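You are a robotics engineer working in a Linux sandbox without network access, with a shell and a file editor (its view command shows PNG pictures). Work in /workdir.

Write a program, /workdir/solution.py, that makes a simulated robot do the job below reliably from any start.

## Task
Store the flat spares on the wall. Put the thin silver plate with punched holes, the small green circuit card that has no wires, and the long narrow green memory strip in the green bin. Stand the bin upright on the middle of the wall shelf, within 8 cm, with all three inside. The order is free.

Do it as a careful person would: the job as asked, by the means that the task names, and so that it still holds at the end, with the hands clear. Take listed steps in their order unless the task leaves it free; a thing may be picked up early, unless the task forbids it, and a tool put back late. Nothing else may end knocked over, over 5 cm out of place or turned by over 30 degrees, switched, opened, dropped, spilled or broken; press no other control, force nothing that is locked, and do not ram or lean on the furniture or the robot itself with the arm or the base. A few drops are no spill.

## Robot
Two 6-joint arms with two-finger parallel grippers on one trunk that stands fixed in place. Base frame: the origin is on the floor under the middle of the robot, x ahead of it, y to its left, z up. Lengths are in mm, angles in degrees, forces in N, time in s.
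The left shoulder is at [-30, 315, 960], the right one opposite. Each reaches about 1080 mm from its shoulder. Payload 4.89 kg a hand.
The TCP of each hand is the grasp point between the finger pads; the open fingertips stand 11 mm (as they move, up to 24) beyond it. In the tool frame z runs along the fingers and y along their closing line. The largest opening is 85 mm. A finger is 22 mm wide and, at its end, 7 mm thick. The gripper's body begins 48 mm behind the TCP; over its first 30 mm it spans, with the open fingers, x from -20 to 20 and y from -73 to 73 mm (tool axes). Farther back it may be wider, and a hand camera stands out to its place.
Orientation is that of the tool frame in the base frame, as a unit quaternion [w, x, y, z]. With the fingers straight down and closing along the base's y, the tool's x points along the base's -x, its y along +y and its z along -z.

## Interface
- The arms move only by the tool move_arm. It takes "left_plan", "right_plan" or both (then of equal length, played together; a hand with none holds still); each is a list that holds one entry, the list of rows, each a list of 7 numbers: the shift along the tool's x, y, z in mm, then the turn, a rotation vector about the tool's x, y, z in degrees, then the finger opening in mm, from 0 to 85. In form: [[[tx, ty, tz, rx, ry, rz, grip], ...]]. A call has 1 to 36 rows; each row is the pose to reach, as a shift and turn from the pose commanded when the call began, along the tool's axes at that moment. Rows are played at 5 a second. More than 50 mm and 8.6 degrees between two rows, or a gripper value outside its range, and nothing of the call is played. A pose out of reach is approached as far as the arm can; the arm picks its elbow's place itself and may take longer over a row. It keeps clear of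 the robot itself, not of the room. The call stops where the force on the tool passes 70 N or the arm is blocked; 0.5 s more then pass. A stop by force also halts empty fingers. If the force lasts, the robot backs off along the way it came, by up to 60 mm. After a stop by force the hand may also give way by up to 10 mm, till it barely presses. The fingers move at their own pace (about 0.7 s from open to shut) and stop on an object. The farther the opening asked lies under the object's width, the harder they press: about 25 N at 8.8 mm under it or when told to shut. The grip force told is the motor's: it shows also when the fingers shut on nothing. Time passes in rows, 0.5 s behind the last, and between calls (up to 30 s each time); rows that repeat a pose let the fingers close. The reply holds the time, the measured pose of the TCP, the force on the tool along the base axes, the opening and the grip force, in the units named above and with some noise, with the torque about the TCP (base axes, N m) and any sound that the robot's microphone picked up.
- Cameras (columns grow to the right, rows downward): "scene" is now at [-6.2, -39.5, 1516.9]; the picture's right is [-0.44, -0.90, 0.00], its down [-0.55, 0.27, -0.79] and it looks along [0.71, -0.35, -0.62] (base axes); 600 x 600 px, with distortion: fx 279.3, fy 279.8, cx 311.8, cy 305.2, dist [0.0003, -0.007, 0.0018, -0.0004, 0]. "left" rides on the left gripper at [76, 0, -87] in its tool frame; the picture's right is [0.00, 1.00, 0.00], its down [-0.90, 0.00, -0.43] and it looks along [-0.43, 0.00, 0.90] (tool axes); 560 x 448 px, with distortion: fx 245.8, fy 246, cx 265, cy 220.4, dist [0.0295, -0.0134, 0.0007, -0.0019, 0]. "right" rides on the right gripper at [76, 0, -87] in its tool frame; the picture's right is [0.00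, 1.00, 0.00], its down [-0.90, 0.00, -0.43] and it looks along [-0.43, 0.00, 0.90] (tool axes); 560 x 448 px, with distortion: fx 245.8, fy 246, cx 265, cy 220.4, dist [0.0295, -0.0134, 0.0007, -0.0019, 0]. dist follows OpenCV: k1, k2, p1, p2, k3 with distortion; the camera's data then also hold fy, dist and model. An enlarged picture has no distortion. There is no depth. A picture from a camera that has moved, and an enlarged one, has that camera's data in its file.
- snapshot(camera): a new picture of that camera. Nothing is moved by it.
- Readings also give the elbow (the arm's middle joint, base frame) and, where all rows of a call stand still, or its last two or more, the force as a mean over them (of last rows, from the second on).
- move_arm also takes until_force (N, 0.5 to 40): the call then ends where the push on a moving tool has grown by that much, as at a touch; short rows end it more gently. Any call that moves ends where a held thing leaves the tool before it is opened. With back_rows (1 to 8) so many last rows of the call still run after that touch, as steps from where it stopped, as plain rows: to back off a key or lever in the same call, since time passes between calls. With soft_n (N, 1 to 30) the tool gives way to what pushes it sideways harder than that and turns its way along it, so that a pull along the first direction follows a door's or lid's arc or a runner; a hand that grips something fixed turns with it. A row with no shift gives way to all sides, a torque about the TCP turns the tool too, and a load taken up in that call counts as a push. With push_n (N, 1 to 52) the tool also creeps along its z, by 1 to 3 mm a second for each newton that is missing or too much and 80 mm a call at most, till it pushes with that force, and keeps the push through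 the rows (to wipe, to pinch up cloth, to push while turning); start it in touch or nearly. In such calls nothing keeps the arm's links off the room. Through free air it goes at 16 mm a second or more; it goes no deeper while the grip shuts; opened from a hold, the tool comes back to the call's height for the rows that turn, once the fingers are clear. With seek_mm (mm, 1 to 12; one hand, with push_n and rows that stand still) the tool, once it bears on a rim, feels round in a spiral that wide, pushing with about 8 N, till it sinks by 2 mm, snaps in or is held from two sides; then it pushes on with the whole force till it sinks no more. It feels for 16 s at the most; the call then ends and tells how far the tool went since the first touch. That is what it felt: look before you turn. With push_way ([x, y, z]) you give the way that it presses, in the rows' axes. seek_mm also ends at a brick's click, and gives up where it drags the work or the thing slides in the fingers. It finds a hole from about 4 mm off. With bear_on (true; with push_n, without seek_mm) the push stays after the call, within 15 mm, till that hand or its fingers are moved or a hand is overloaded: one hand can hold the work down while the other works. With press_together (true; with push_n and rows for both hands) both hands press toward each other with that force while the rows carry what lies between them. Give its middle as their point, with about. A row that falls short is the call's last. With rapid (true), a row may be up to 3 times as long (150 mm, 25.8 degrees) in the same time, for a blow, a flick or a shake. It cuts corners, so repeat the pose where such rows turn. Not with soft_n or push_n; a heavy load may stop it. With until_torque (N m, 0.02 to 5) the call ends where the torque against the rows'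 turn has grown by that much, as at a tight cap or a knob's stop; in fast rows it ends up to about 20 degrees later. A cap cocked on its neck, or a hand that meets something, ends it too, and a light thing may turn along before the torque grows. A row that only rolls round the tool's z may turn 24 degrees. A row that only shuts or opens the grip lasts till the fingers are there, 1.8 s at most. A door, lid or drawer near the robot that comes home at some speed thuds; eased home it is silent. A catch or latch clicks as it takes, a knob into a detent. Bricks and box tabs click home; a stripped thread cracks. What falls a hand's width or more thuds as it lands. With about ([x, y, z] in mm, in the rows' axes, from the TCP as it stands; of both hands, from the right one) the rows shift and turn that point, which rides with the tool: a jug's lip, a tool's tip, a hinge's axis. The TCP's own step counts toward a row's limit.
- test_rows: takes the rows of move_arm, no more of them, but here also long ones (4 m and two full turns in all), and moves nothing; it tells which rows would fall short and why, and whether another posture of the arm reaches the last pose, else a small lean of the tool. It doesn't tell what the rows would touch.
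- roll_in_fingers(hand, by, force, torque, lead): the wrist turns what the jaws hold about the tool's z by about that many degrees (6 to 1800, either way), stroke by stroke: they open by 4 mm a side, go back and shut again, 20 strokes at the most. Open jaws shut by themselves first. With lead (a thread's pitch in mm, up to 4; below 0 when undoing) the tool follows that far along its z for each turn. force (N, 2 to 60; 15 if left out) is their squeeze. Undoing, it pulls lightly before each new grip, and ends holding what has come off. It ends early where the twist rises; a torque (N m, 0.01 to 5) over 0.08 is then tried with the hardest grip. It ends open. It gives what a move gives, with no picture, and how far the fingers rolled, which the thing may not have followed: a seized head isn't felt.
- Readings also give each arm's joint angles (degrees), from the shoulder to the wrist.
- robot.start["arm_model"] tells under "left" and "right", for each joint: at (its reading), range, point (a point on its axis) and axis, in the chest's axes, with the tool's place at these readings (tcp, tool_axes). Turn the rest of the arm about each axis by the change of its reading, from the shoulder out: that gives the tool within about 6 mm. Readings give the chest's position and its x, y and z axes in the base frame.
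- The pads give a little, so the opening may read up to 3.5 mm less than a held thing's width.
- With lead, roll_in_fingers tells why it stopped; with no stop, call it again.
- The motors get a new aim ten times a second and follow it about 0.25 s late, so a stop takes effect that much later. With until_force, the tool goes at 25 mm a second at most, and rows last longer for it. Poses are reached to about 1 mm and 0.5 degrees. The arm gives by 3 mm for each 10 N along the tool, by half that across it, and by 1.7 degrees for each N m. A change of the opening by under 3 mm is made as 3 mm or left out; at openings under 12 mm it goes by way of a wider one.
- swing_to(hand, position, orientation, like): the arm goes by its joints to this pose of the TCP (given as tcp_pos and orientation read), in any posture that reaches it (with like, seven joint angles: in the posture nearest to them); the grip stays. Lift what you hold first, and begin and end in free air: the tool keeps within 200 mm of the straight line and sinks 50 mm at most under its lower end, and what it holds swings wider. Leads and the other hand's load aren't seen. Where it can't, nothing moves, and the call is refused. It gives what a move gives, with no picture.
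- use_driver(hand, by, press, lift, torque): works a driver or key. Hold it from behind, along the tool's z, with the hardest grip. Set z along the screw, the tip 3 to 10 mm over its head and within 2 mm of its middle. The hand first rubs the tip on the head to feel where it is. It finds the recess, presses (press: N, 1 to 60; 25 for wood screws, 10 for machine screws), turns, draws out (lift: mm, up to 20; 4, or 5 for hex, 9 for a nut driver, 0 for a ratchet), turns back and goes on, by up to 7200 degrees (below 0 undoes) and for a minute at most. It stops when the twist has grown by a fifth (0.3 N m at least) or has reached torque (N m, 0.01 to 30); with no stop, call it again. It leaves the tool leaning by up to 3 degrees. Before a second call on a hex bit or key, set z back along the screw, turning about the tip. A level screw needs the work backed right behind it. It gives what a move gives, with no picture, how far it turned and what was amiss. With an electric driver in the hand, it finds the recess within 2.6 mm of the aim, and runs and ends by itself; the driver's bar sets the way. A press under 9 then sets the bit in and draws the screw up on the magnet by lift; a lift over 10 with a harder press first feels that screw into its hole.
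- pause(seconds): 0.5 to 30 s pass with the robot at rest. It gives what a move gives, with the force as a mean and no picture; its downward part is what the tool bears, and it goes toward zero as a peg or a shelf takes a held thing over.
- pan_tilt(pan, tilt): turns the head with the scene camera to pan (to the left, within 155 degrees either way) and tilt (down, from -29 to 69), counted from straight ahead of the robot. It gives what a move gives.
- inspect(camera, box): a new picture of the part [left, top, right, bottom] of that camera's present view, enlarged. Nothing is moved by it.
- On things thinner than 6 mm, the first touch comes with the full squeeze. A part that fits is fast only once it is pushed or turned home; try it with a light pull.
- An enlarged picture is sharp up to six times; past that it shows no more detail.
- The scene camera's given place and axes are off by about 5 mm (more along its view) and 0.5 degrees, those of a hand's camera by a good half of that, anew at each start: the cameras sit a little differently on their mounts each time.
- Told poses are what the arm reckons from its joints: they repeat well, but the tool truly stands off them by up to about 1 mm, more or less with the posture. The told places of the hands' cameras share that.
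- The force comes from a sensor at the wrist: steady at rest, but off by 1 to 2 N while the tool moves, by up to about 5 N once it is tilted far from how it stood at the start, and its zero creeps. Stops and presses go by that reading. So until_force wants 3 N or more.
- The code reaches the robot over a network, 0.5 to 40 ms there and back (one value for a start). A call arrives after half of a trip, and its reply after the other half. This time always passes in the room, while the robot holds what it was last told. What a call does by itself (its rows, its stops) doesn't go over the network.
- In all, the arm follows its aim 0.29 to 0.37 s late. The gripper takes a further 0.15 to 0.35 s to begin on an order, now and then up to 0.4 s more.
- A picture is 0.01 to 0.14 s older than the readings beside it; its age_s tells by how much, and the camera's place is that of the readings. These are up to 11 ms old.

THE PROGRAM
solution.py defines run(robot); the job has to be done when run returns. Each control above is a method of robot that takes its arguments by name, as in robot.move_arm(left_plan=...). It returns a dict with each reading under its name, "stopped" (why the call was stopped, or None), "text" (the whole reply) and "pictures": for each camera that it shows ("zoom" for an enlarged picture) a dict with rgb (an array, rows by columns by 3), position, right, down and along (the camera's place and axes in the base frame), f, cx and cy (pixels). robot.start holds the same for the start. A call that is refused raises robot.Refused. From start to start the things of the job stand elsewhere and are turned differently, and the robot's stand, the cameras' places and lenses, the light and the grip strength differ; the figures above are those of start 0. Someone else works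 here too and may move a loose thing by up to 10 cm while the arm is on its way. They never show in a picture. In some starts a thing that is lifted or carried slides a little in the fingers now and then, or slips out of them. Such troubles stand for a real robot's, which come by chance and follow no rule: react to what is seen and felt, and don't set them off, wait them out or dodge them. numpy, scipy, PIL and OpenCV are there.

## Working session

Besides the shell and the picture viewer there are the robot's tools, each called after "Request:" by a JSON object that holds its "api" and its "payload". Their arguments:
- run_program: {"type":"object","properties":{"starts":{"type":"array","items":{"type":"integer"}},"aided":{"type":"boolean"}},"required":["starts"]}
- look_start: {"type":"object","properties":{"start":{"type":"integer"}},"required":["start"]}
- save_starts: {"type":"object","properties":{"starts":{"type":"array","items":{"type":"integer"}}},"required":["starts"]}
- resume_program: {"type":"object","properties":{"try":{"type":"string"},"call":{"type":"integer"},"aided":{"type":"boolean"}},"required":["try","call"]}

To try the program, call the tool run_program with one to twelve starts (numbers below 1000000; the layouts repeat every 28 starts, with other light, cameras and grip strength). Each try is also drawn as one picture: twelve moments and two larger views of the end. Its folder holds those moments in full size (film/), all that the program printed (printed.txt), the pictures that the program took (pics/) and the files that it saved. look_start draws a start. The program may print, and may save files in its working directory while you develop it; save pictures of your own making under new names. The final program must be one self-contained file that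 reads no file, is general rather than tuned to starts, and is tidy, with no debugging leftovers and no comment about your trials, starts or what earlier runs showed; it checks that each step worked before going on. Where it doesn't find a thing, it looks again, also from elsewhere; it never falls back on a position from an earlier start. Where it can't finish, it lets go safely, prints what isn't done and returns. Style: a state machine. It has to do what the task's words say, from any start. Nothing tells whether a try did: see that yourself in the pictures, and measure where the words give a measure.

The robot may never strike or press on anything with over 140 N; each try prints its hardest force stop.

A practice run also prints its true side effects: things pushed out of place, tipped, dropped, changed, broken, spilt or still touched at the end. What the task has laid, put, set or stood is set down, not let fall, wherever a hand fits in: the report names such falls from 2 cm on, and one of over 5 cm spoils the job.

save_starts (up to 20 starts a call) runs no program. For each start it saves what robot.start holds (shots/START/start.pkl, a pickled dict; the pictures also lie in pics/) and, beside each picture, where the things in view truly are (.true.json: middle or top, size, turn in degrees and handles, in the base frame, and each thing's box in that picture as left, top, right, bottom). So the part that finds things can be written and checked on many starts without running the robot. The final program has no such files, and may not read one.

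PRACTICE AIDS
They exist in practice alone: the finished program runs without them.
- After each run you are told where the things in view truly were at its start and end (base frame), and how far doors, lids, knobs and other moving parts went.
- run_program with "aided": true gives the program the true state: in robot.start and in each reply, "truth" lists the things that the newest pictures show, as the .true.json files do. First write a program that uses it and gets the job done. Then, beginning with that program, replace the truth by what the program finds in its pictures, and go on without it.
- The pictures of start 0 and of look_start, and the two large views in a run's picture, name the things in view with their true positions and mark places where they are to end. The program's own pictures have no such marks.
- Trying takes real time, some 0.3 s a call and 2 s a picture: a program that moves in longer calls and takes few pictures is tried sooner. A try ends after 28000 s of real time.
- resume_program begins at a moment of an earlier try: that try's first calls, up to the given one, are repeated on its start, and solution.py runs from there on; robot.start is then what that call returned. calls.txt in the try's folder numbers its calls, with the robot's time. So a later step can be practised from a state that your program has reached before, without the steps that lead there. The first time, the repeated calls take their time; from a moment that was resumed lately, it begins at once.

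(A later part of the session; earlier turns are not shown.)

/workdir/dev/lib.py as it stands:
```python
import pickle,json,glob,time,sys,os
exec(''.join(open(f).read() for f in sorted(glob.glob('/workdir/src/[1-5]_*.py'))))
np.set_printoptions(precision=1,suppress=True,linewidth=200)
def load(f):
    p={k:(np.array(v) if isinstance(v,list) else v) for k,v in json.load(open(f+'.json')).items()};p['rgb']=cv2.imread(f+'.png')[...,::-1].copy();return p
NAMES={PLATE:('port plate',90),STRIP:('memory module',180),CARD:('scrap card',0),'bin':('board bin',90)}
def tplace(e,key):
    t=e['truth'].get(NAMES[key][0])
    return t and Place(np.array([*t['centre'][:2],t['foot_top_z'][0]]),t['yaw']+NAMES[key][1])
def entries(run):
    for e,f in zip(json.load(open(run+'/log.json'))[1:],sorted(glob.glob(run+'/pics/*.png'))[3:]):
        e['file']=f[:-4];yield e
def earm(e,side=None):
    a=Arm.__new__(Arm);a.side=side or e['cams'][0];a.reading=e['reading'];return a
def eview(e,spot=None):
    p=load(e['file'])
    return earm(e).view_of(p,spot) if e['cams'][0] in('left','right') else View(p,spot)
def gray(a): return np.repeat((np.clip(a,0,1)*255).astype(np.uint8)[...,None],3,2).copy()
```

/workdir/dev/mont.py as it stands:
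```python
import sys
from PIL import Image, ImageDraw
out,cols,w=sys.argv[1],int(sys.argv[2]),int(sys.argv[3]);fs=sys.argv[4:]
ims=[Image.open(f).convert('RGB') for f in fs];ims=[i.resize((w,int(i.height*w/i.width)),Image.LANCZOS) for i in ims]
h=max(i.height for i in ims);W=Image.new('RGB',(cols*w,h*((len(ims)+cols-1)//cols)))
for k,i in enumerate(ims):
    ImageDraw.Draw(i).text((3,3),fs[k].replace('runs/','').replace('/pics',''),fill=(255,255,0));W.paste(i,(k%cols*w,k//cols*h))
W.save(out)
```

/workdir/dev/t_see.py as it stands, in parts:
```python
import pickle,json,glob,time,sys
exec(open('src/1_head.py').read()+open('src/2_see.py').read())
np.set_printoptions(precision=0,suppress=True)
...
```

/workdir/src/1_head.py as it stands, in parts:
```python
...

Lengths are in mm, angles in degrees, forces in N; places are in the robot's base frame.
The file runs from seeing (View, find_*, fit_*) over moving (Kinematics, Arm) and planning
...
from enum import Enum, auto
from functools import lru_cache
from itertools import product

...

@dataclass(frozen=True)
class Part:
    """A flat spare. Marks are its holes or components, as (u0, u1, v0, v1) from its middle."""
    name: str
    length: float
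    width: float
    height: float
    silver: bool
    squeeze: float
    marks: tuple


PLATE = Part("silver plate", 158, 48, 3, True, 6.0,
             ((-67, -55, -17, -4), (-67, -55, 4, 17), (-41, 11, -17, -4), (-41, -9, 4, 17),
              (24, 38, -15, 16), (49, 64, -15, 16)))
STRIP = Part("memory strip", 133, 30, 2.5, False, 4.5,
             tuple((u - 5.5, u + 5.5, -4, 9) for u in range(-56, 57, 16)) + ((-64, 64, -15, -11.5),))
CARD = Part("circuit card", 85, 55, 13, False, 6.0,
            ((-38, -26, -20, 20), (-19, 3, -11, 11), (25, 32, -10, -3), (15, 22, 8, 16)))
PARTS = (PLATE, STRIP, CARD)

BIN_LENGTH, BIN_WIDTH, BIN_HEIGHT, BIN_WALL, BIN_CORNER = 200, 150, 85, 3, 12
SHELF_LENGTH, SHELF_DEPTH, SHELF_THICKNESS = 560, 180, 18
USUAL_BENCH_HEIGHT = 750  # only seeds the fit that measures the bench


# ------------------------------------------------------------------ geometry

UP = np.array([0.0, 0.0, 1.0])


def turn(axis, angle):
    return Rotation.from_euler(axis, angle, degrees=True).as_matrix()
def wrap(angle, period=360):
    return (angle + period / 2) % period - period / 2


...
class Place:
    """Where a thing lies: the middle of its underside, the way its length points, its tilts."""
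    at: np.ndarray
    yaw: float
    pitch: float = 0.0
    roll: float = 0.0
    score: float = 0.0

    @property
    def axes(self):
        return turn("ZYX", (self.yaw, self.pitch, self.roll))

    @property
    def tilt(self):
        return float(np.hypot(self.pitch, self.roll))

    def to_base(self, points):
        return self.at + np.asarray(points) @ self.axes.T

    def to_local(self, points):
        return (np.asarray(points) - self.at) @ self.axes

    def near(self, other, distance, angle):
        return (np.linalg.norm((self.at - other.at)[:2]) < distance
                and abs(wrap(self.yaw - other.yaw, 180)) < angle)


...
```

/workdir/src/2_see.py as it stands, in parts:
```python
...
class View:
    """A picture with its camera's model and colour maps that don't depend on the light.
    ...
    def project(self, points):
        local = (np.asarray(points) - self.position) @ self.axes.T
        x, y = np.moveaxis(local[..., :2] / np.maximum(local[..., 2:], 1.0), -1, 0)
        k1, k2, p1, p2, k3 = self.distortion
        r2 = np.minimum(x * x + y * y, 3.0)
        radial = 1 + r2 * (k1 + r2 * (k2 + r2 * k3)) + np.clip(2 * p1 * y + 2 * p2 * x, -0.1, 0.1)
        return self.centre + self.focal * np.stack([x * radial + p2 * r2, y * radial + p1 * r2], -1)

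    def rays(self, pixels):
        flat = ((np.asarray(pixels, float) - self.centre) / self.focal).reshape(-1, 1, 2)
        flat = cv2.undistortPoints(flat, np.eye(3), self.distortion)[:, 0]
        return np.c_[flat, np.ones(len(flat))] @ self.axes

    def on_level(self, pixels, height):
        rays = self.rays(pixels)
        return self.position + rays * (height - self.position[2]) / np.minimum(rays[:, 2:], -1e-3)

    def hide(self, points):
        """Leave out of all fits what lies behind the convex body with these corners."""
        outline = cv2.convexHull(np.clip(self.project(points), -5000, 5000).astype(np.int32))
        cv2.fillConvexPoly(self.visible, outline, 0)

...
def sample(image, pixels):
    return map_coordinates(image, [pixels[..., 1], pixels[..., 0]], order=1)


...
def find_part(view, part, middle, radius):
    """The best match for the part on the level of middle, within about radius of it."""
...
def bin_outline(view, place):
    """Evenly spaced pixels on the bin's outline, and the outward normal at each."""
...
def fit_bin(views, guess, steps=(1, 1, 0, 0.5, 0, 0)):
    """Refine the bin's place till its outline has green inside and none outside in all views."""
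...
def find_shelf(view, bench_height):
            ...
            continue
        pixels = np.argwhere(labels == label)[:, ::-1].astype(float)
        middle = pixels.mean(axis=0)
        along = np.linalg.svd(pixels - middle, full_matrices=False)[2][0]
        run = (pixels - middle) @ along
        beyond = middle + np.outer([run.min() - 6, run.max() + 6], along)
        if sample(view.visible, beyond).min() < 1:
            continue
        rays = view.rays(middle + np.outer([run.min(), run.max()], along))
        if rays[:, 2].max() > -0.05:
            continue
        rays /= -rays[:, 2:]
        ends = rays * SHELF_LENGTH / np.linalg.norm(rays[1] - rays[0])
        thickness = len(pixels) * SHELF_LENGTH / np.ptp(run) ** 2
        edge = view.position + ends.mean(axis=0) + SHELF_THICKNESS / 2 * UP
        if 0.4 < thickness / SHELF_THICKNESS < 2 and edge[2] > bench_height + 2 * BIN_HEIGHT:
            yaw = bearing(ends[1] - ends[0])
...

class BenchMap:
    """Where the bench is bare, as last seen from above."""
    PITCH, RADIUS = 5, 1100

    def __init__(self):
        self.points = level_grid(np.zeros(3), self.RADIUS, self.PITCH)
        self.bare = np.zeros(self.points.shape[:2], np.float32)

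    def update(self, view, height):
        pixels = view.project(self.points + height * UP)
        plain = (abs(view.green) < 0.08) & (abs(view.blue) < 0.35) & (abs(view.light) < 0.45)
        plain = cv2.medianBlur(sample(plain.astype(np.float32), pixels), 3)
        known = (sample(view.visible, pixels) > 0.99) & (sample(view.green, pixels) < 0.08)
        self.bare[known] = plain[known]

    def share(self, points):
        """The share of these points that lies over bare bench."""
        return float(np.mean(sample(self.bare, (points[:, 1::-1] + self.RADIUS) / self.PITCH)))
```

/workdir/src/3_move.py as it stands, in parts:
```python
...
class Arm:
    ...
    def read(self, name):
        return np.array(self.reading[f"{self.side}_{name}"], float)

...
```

```bash
cd /workdir && ls runs/009_start2/pics/*.png | head -14; ls runs/009_start5/pics/*.png | head -10; python3 dev/mont.py /tmp/m.png 3 620 $(ls runs/009_start5/pics/*.png | sed -n 4,8p) shots/0/pics/000_right.png shots/1/pics/000_right.png shots/9/pics/000_left.png shots/14/pics/000_left.png
```

```text
runs/009_start2/pics/000_left.png
runs/009_start2/pics/000_right.png
runs/009_start2/pics/000_scene.png
runs/009_start2/pics/012_left.png
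runs/009_start2/pics/016_left.png
runs/009_start2/pics/025_left.png
runs/009_start2/pics/030_left.png
runs/009_start2/pics/037_left.png
runs/009_start2/pics/042_left.png
runs/009_start2/pics/045_left.png
runs/009_start2/pics/049_left.png
runs/009_start2/pics/050_scene.png
runs/009_start2/pics/052_left.png
runs/009_start2/pics/054_left.png
runs/009_start5/pics/000_left.png
runs/009_start5/pics/000_right.png
runs/009_start5/pics/000_scene.png
runs/009_start5/pics/012_left.png
runs/009_start5/pics/016_left.png
runs/009_start5/pics/019_left.png
runs/009_start5/pics/023_left.png
runs/009_start5/pics/024_scene.png
runs/009_start5/pics/026_left.png
runs/009_start5/pics/028_left.png
```

View /tmp/m.png

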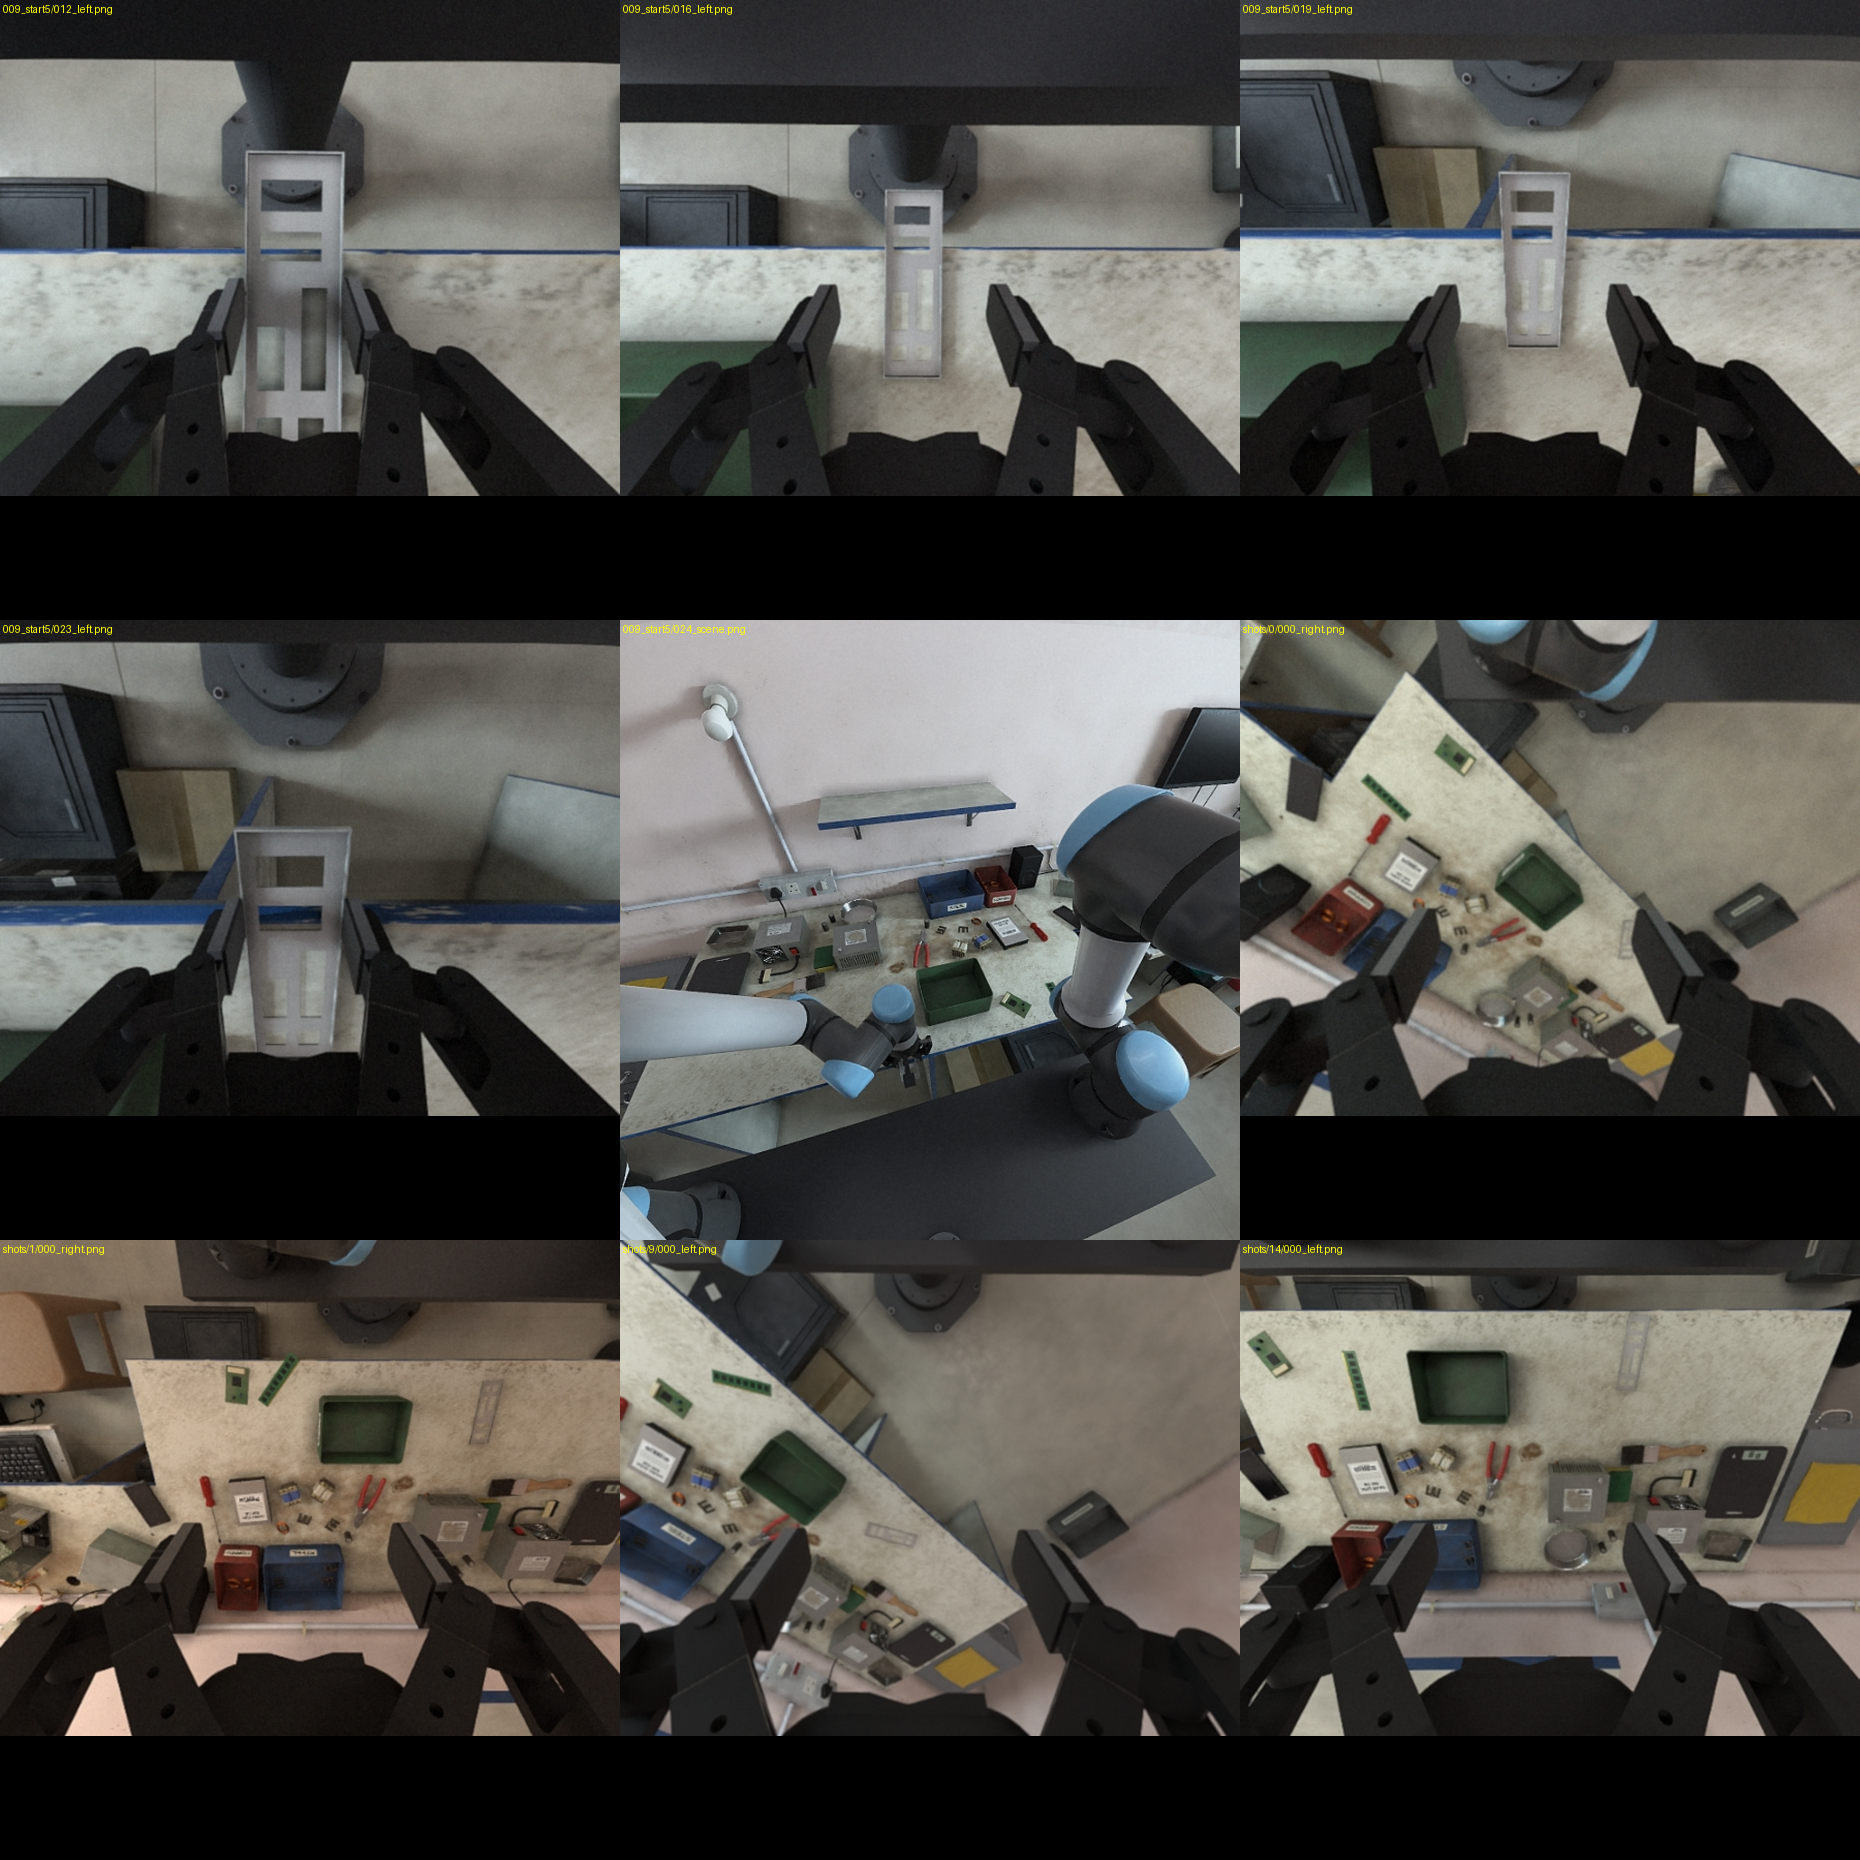

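```bash
cd /workdir && cat > /tmp/t.py <<'E'
exec(open('/workdir/dev/lib.py').read())
np.set_printoptions(precision=2)
for f in ['012_left','016_left','019_left','023_left','024_scene']:
    v=View(load('runs/009_start5/pics/'+f),np.array([400,0,760.]))
    xs=np.arange(262,300,2.);ys=np.arange(-150,150,5.)
    P=np.stack([*np.meshgrid(xs,ys,indexing='ij'),np.full((len(xs),len(ys)),760.)],-1)
    px=v.project(P)
    print(f,v.position);print(xs);print(np.median(sample(v.blue,px),1));print(np.median(sample(v.light,px),1))
v=View(load('shots/1/pics/000_right'));sh=[t for t in json.load(open('shots/1/pics/000_scene.true.json'))['things'] if t['name']=='parts shelf'][0]
P=Place(np.array(sh['top']),sh['yaw']);k=560/620
print(P.to_local(v.on_level(np.array([[126,120],[153,243],[400,122]])*k,760)))
v=View(load('shots/14/pics/000_left'));sh=[t for t in json.load(open('shots/14/pics/000_scene.true.json'))['things'] if t['name']=='parts shelf'][0]
P=Place(np.array(sh['top']),sh['yaw']);k=560/620
print(P.to_local(v.on_level(np.array([[610,72],[400,205],[500,205],[130,203],[75,202],[260,202]])*k,760)))
E
python3 /tmp/t.py; python3 - <<'E'
import json,numpy as np
for s in range(28):
    T={}
    for c in ['scene','left','right']:
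        for t in json.load(open(f'/workdir/shots/{s}/pics/000_{c}.true.json'))['things']: T.setdefault(t['name'],t)
    sh=T["parts shelf"];a=np.radians(sh['yaw']); R=np.array([[np.cos(a),np.sin(a)],[-np.sin(a),np.cos(a)]])
    f=lambda p:(R@(np.array(p[:2])-sh['top'][:2])).round().astype(int).tolist()
    print(s,'L',f([-30,315]),'R',f([-30,-315]),*[(n[:4],f(T[n]['centre']),round((T[n]['yaw']-sh['yaw']+o)%360)) for n,o in(('port plate',90),('memory module',0),('scrap card',0))])
E
```

```text
012_left [275.   -0.1 901.3]
[262. 264. 266. 268. 270. 272. 274. 276. 278. 280. 282. 284. 286. 288. 290. 292. 294. 296. 298.]
[0.   0.01 0.01 0.01 0.02 0.01 0.01 0.01 0.16 0.48 0.02 0.   0.01 0.03 0.04 0.04 0.05 0.05 0.05]
[-0.2  -0.17 -0.15 -0.14 -0.21 -0.2  -0.13 -0.1  -0.31 -0.38  0.03  0.03  0.01  0.01 -0.   -0.01 -0.01 -0.01 -0.04]
016_left [275.1   0.2 991.6]
[262. 264. 266. 268. 270. 272. 274. 276. 278. 280. 282. 284. 286. 288. 290. 292. 294. 296. 298.]
[-0.   -0.   -0.    0.    0.    0.    0.    0.01  0.13  0.33  0.08 -0.02 -0.01  0.    0.01  0.02  0.02  0.02  0.03]
[-0.36 -0.33 -0.33 -0.25 -0.21 -0.19 -0.19 -0.16 -0.27 -0.38 -0.01  0.04  0.03  0.03  0.02  0.02  0.03  0.04  0.06]
019_left [196.9   0.5 948.2]
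[262. 264. 266. 268. 270. 272. 274. 276. 278. 280. 282. 284. 286. 288. 290. 292. 294. 296. 298.]
[-0.05 -0.06 -0.06 -0.05 -0.05  0.03  0.4   0.78  0.93  0.72  0.2   0.03  0.01  0.03  0.04  0.05  0.05  0.05  0.05]
[-0.59 -0.6  -0.61 -0.6  -0.63 -0.68 -0.74 -0.77 -0.77 -0.52 -0.04  0.1   0.08  0.06  0.07  0.06  0.07  0.07  0.09]
023_left [196.2   0.3 868.7]
[262. 264. 266. 268. 270. 272. 274. 276. 278. 280. 282. 284. 286. 288. 290. 292. 294. 296. 298.]
[ 0.    0.    0.03  0.08  0.46  0.76  0.83  0.87  0.91  0.58  0.03 -0.01 -0.    0.    0.02  0.03  0.05  0.05  0.05]
[-0.89 -0.9  -0.93 -0.7  -0.72 -0.81 -0.75 -0.89 -1.02 -0.79 -0.23 -0.17 -0.18 -0.15 -0.14 -0.16 -0.14 -0.12 -0.1 ]
024_scene [  -5.4  -21.3 1506.2]
[262. 264. 266. 268. 270. 272. 274. 276. 278. 280. 282. 284. 286. 288. 290. 292. 294. 296. 298.]
[0.01 0.02 0.03 0.04 0.08 0.12 0.17 0.31 0.48 0.54 0.44 0.3  0.2  0.14 0.11 0.1  0.11 0.12 0.11]
[-0.57 -0.59 -0.6  -0.61 -0.62 -0.68 -0.75 -0.76 -0.75 -0.66 -0.55 -0.47 -0.47 -0.46 -0.46 -0.47 -0.53 -0.51 -0.5 ]
[[ 532.96 -620.04 -438.  ]
 [ 541.1  -308.54 -438.  ]
 [ -97.45 -618.83 -438.  ]]
[[-851.84 -623.25 -438.  ]
 [-446.67 -324.16 -438.  ]
 [-707.76 -323.92 -438.  ]
 [ 261.56 -328.14 -438.  ]
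 [ 401.39 -330.28 -438.  ]
 [ -77.06 -332.09 -438.  ]]
0 L [-31, -1394] R [414, -949] ('port', [-370, -521], 137) ('memo', [426, -363], 176) ('scra', [368, -564], 5)
1 L [-495, -930] R [135, -930] ('port', [-330, -499], 94) ('memo', [189, -577], 233) ('scra', [289, -566], 83)
2 L [-545, -880] R [85, -880] ('port', [-232, -444], 60) ('memo', [436, -444], 77) ('scra', [303, -396], 311)
3 L [-495, -930] R [135, -930] ('port', [-265, -378], 340) ('memo', [274, -488], 106) ('scra', [151, -394], 248)
4 L [-495, -930] R [135, -930] ('port', [-279, -477], 213) ('memo', [325, -521], 127) ('scra', [436, -509], 183)
5 L [-495, -930] R [135, -930] ('port', [-389, -525], 333) ('memo', [314, -565], 89) ('scra', [172, -543], 309)
6 L [-495, -930] R [135, -930] ('port', [-335, -457], 315) ('memo', [320, -567], 23) ('scra', [226, -435], 345)
7 L [-495, -930] R [135, -930] ('port', [-264, -458], 308) ('memo', [226, -555], 153) ('scra', [219, -451], 67)
8 L [-31, -1394] R [414, -949] ('port', [-310, -414], 7) ('memo', [431, -530], 89) ('scra', [213, -564], 128)
9 L [-32, -1394] R [414, -948] ('port', [-322, -489], 27) ('memo', [223, -557], 211) ('scra', [324, -403], 181)
10 L [-495, -930] R [135, -930] ('port', [-322, -474], 142) ('memo', [286, -571], 33) ('scra', [416, -568], 108)
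11 L [-31, -1394] R [414, -949] ('port', [-339, -460], 343) ('memo', [301, -576], 44) ('scra', [344, -387], 7)
12 L [-445, -880] R [185, -880] ('port', [-362, -424], 220) ('memo', [300, -404], 187) ('scra', [469, -431], 37)
13 L [-445, -880] R [185, -880] ('port', [-301, -501], 42) ('memo', [185, -573], 346) ('scra', [331, -461], 146)
14 L [-445, -880] R [185, -880] ('port', [-396, -535], 267) ('memo', [252, -477], 91) ('scra', [430, -534], 295)
15 L [-445, -880] R [185, -880] ('port', [-352, -501], 309) ('memo', [130, -541], 87) ('scra', [409, -464], 75)
16 L [-545, -880] R [85, -880] ('port', [-211, -470], 336) ('memo', [245, -395], 213) ('scra', [351, -577], 111)
17 L [-395, -930] R [235, -930] ('port', [-256, -542], 211) ('memo', [265, -445], 5) ('scra', [208, -556], 310)
18 L [-445, -880] R [185, -880] ('port', [-389, -519], 207) ('memo', [194, -562], 353) ('scra', [395, -544], 153)
19 L [-495, -930] R [135, -930] ('port', [-232, -424], 231) ('memo', [246, -541], 316) ('scra', [414, -475], 253)
20 L [-495, -930] R [135, -930] ('port', [-409, -503], 103) ('memo', [230, -545], 239) ('scra', [418, -402], 57)
21 L [-495, -930] R [135, -930] ('port', [-395, -490], 49) ('memo', [344, -407], 152) ('scra', [322, -548], 124)
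22 L [-445, -880] R [185, -880] ('port', [-347, -487], 226) ('memo', [256, -505], 236) ('scra', [427, -555], 158)Traceback (most recent call last):
  File "<stdin>", line 6, in <module>
KeyError: 'parts shelf'
```

```bash
cd /workdir && cat > /tmp/t.py <<'E'
exec(open('/workdir/dev/lib.py').read())
ims=[]
for run in ['008_start3','008_start4','008_start6']:
    for e in entries('runs/'+run):
        if e['state'].startswith(('grip_bin','carry_bin','approach_bin')):
            t=tplace(e,'bin');v=eview(e,np.array([430,-170,760.]))
            g=Place(t.at+(12,-10,0),t.yaw+4);p=fit_bin([v],g)
            print(run,e['state'],e['cams'],p.at-t.at,round(wrap(p.yaw-t.yaw,180),1),round(p.score,2))
            if run[-1]=='3':
                im=cv2.imread(e['file']+'.png');px,_=bin_outline(v,p)
                for q in px: cv2.circle(im,tuple(int(x) for x in np.clip(q,-999,999)),1,(0,0,255))
                ims.append(f'/tmp/b{len(ims)}.png');cv2.imwrite(ims[-1],im)
os.system('python3 dev/mont.py /tmp/m.png 3 560 '+' '.join(ims)+' runs/008_start3/pics/107_right.png')
E
python3 /tmp/t.py
```

```text
008_start3 approach_bin  ['right'] [3.6 1.6 0. ] -0.0 0.98
008_start3 grip_bin  ['right'] [ 6.3 -0.   0. ] -0.6 0.82
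008_start3 grip_bin  ['right'] [18.7  6.   0. ] 8.7 0.62
008_start3 carry_bin  ['right'] [11.   3.6  0. ] 2.6 0.69
008_start3 carry_bin  ['scene'] [ 26.7 -14.6   0. ] -1.0 0.58
008_start4 approach_bin  ['right'] [0.1 2.4 0. ] -0.1 0.98
008_start4 grip_bin  ['right'] [-7.9  1.   0. ] 1.0 0.9
008_start4 grip_bin  ['right'] [19.5 10.6  0. ] 12.1 0.61
008_start4 carry_bin  ['right'] [5.1 3.1 0. ] 1.1 0.71
008_start4 carry_bin  ['scene'] [17.2 -1.7  0. ] -1.3 0.57
008_start6 approach_bin  ['right'] [2.3 2.1 0. ] 0.1 0.97
008_start6 grip_bin  ['right'] [6.5 0.8 0. ] -0.5 0.85
008_start6 grip_bin  ['right'] [21.4  9.4  0. ] 10.8 0.64
008_start6 carry_bin  ['right'] [7.6 2.9 0. ] 1.0 0.69
008_start6 carry_bin  ['scene'] [17.7 -0.8  0. ] -1.0 0.57
```

View /tmp/m.png

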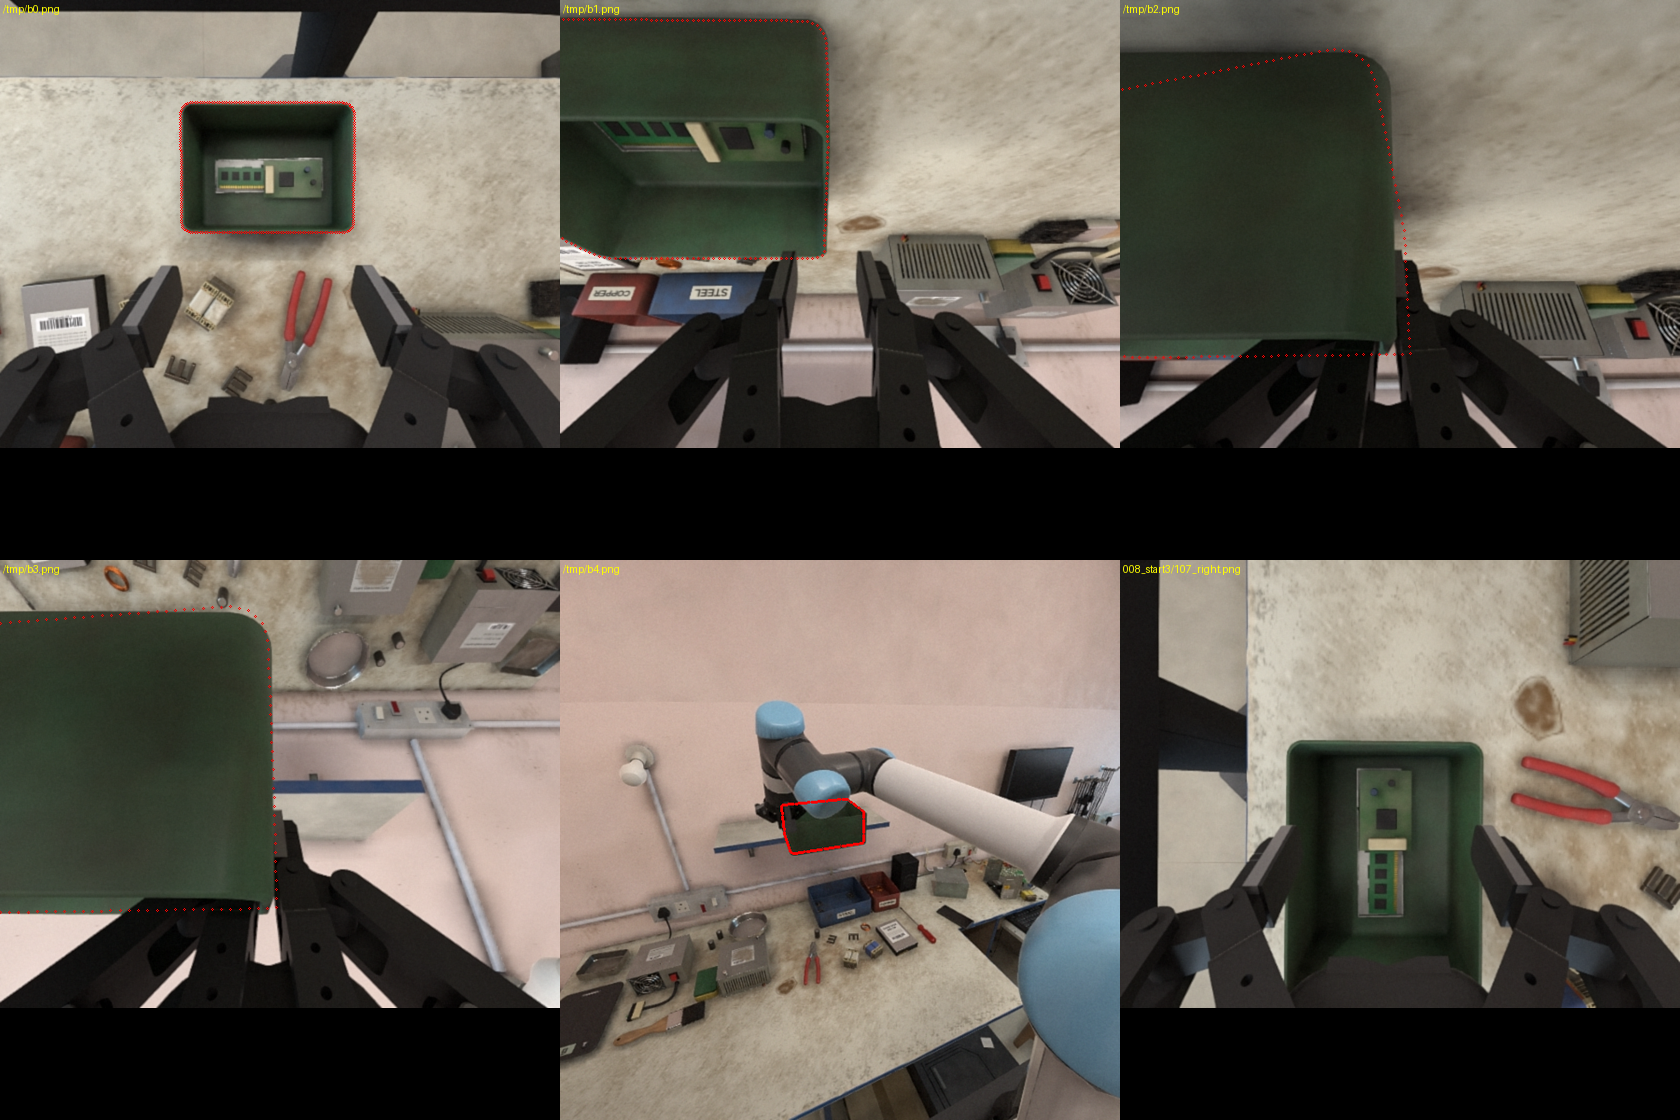

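```bash
cd /workdir && cp -r src /tmp/src_v1 && python3 - <<'E'
import re
def sub(f,a,b,n=1):
    s=open(f).read();assert s.count(a)>=1,(f,a);open(f,'w').write(s.replace(a,b) if n==0 else s.replace(a,b,n))
f='src/1_head.py'
sub(f,'''Lengths are in mm''','''The fingers can't get under a thing that lies flat, and a hold on its bare edge is too slight to
carry it by. So the card is taken by its connector, and the plate and the strip are first drawn
to the bench's edge and taken where they jut out.

Lengths are in mm''')
sub(f,'from functools import lru_cache\nfrom itertools import product','from functools import cached_property, lru_cache\nfrom itertools import islice, product')
s=open(f).read()
a=s.index('@dataclass(frozen=True)\nclass Part');b=s.index('# ------------------------------------------------------------------ geometry')
s=s[:a]+'''@dataclass(frozen=True)
class Part:
    """A flat spare, with u along it and v across it, both from its middle."""
    name: str
    length: float
    width: float
    height: float
    squeeze: float        # how far under the width the fingers are told to shut
    marks: tuple          # its holes or components, as (u0, u1, v0, v1)
    silver: bool = False
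    handle: tuple = ()    # (u, width) of a block that stands up from it

    @property
    def held_width(self):
        return self.handle[1] if self.handle else self.width


PLATE = Part("silver plate", 158, 48, 3, squeeze=6, silver=True,
             marks=((-67, -55, -17, -4), (-67, -55, 4, 17), (-41, 11, -17, -4), (-41, -9, 4, 17),
                    (24, 38, -15, 16), (49, 64, -15, 16)))
STRIP = Part("memory strip", 133, 30, 2.5, squeeze=5,
             marks=((-64, 64, -15, -11.5), *((u - 5.5, u + 5.5, -4, 9) for u in range(-56, 57, 16))))
CARD = Part("circuit card", 85, 55, 13, squeeze=7, handle=(-32, 40),
            marks=((-38, -26, -20, 20), (-19, 3, -11, 11), (25, 32, -10, -3), (15, 22, 8, 16)))
PARTS = (PLATE, STRIP, CARD)

BIN_LENGTH, BIN_WIDTH, BIN_HEIGHT, BIN_WALL, BIN_CORNER = 200, 150, 85, 3, 12
SHELF_LENGTH, SHELF_DEPTH, SHELF_THICKNESS = 600, 210, 18
USUAL_BENCH_HEIGHT = 750  # only seeds the fit that measures the bench


'''+s[b:]
open(f,'w').write(s)
sub(f,'''    @property
    def axes(self):''','''    @cached_property
    def axes(self):''')
f='src/2_see.py'
sub(f,'''rays = view.rays(middle + np.outer([run.min(), run.max()], along))''','''rays = view.rays(middle + np.outer([run.min() - 1, run.max() + 1], along))''')
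sub(f,'''class BenchMap:''','''def find_edge(view, guess, doubt):
    """The bench's blue front edge within doubt of a guess, and the spots along it that show it whole.

    The place lies on the edge, with its second axis pointing at the wall. None if there is no edge.
    """
    along, across = np.arange(-400, 401, 5), np.arange(-doubt - 20, doubt + 21)
    grid = np.stack([*np.meshgrid(along, across), np.zeros((len(across), len(along)))], -1)
    band = round(4 * np.linalg.norm(guess.at - view.position) / view.focal[0])
    best = None, ()
    for yaw in guess.yaw + np.arange(-4, 4.1, 0.2):
        pixels = view.project(Place(guess.at, yaw).to_base(grid))
        blue, light, visible = (sample(layer, pixels) for layer in (view.blue, view.light, view.visible))
        pale_beyond = np.roll((light > -0.6) & (visible > 0.99), -band, axis=0)
        drop = np.clip(blue - np.roll(blue, -band, axis=0), 0, 1) * pale_beyond * visible
        row = drop.mean(axis=1).argmax()
        shown = drop[row] > 0.15
        if shown.sum() > 25 and (best[0] is None or drop[row].mean() > best[0].score):
            fall = np.diff(blue[row:row + band + 1, shown].mean(axis=1))
            at = Place(guess.at, yaw).to_base((0, across[row] + fall.argmin() + 0.5, 0))
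            best = Place(at, yaw, score=drop[row].mean()), along[np.convolve(shown, np.ones(19), "same") > 15]
    return best


class BenchMap:''')
E
cat > /tmp/t.py <<'E'
exec(open('/workdir/dev/lib.py').read())
for f in ['012_left','016_left','019_left','023_left','024_scene']:
    v=View(load('runs/009_start5/pics/'+f),np.array([400,0,760.]))
    t=time.time();e,sp=find_edge(v,Place(np.array([300,0,760.]),-88),40 if 'l' in f else 300)
    print(f,e,sp[[0,-1]],len(sp),time.time()-t)
    p=find_part(v,PLATE,np.array([320,10,760.]),100);print('   ',p)
    v.hide(e.to_base([(u,w,0) for u in(-300,300) for w in (2,-120)]))
    p=find_part(v,PLATE,np.array([320,10,760.]),100);print('   ',p)
for s in list(range(0,46)):
    T={}
    for c in ['scene','left','right']:
        for t in json.load(open(f'shots/{s}/pics/000_{c}.true.json'))['things']: T.setdefault(t['name'],t)
    b=T['board bin'];B=Place(np.array([*b['centre'][:2],760.]),b['yaw']-90)
    v=View(load(f'shots/{s}/pics/000_scene'),B.at)
    e,sp=find_edge(v,Place(B.to_base((0,-200,0)),B.yaw+1.5),200)
    print(s,e and (B.to_local(e.at)[1].round(1),round(e.yaw-B.yaw,1),round(e.score,2),len(sp)),end=' | ')
E
python3 /tmp/t.py | sed 's/np.float[0-9]*//g'
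```

```text
012_left Place(at=array([280.5,  -0. , 760. ]), yaw=(-90.0), pitch=0.0, roll=0.0, score=(0.15985484)) [-135  110] 31 0.0661325454711914
    Place(at=array([309.1,  -0.6, 760. ]), yaw=(179.04946089282194), pitch=(0.0), roll=(0.0), score=(0.5936793086889455))
    Place(at=array([309.2,  -0.6, 760. ]), yaw=(179.2340469116155), pitch=(0.0), roll=(0.0), score=(0.6794857929996198))
016_left Place(at=array([280.5,   0.1, 760. ]), yaw=(-90.2), pitch=0.0, roll=0.0, score=(0.21898784)) [-230  210] 71 0.07114124298095703
    Place(at=array([308. ,  -0.3, 760. ]), yaw=(179.43769720006176), pitch=(0.0), roll=(0.0), score=(0.6797828337377072))
    Place(at=array([308.7,  -0. , 760. ]), yaw=(178.91836662816917), pitch=(0.0), roll=(0.0), score=(0.839678813629503))
019_left Place(at=array([280.5,   0.1, 760. ]), yaw=(-90.2), pitch=0.0, roll=0.0, score=(0.37264284)) [-210  185] 80 0.07076787948608398
    Place(at=array([309.4,  -0.4, 760. ]), yaw=(179.18823555696733), pitch=(0.0), roll=(0.0), score=(0.6920463880558461))
    Place(at=array([309.5,  -0.3, 760. ]), yaw=(179.13055924396727), pitch=(0.0), roll=(0.0), score=(0.8235205845190493))
023_left Place(at=array([280.5,  -0. , 760. ]), yaw=(-90.0), pitch=0.0, roll=0.0, score=(0.15060422)) [-125  110] 18 0.06593060493469238
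    Place(at=array([308.7,  -0.3, 760. ]), yaw=(179.71384800885883), pitch=(0.0), roll=(0.0), score=(0.676695971817537))
    Place(at=array([307.8,  -0.2, 760. ]), yaw=(179.64990012175096), pitch=(0.0), roll=(0.0), score=(0.812136560852987))
024_scene Place(at=array([281.5,  -0.1, 760. ]), yaw=(-89.6), pitch=0.0, roll=0.0, score=(0.30938706)) [-370  370] 83 0.45815038681030273
    Place(at=array([312.9,   0.4, 760. ]), yaw=(2.3194183130583608), pitch=(0.0), roll=(0.0), score=(0.38340972181406247))
    Place(at=array([400.1, 148.2, 760. ]), yaw=(71.24168429578853), pitch=(0.0), roll=(0.0), score=(0.3869142284845609))
0 ((-138.5), (-0.5), (0.5), 149) | 1 ((-163.5), (0.1), (0.52), 131) | 2 ((-140.5), (0.7), (0.27), 106) | 3 ((-147.5), (0.1), (0.38), 149) | 4 ((-147.5), (-0.1), (0.45), 149) | 5 ((-147.5), (0.3), (0.47), 131) | 6 ((-152.5), (0.3), (0.4), 149) | 7 ((-135.5), (-0.3), (0.47), 149) | 8 ((-156.5), (-0.5), (0.5), 149) | 9 ((-160.5), (0.1), (0.64), 149) | 10 ((-155.5), (-0.1), (0.34), 148) | 11 ((-146.5), (-0.1), (0.41), 132) | 12 ((-150.5), (-0.5), (0.47), 117) | 13 ((-155.5), (-0.3), (0.51), 149) | 14 ((-145.5), (-0.1), (0.35), 149) | 15 ((-153.5), (-0.3), (0.45), 149) | 16 ((-153.5), (-0.3), (0.33), 143) | 17 ((-150.5), (-0.3), (0.35), 149) | 18 ((-151.5), (-0.3), (0.34), 147) | 19 ((-157.5), (-0.1), (0.41), 149) | 20 ((-162.5), (0.3), (0.47), 149) | 21 ((-159.5), (-0.5), (0.39), 149) | 22 ((-147.5), (0.3), (0.31), 120) | 23 ((-150.5), (-0.1), (0.5), 145) | 24 ((-151.5), (-0.1), (0.57), 149) | 25 ((-150.5), (0.1), (0.37), 149) | 26 ((-144.5), (0.5), (0.35), 149) | 27 ((-136.5), (0.1), (0.43), 149) | 28 ((-150.5), (-0.3), (0.5), 149) | 29 ((-150.5), (0.1), (0.39), 132) | 30 ((-146.5), (-0.1), (0.45), 149) | 31 ((-154.5), (0.3), (0.4), 149) | 32 ((-145.5), (-0.3),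 (0.48), 149) | 33 ((-149.5), (-0.3), (0.32), 129) | 34 ((-151.5), (-0.5), (0.56), 149) | 35 ((-148.5), (-0.1), (0.41), 149) | 36 ((-142.5), (-0.1), (0.58), 149) | 37 ((-146.5), (0.1), (0.62), 149) | 38 ((-157.5), (-0.3), (0.44), 149) | 39 ((-152.5), (-0.1), (0.52), 131) | 40 ((-157.5), (0.1), (0.4), 149) | 41 ((-150.5), (0.1), (0.39), 149) | 42 ((-140.5), (-0.1), (0.39), 149) | 43 ((-147.5), (-0.3), (0.34), 148) | 44 ((-155.5), (0.3), (0.34), 143) | 45 ((-154.5), (-0.1), (0.46), 149) | 
```

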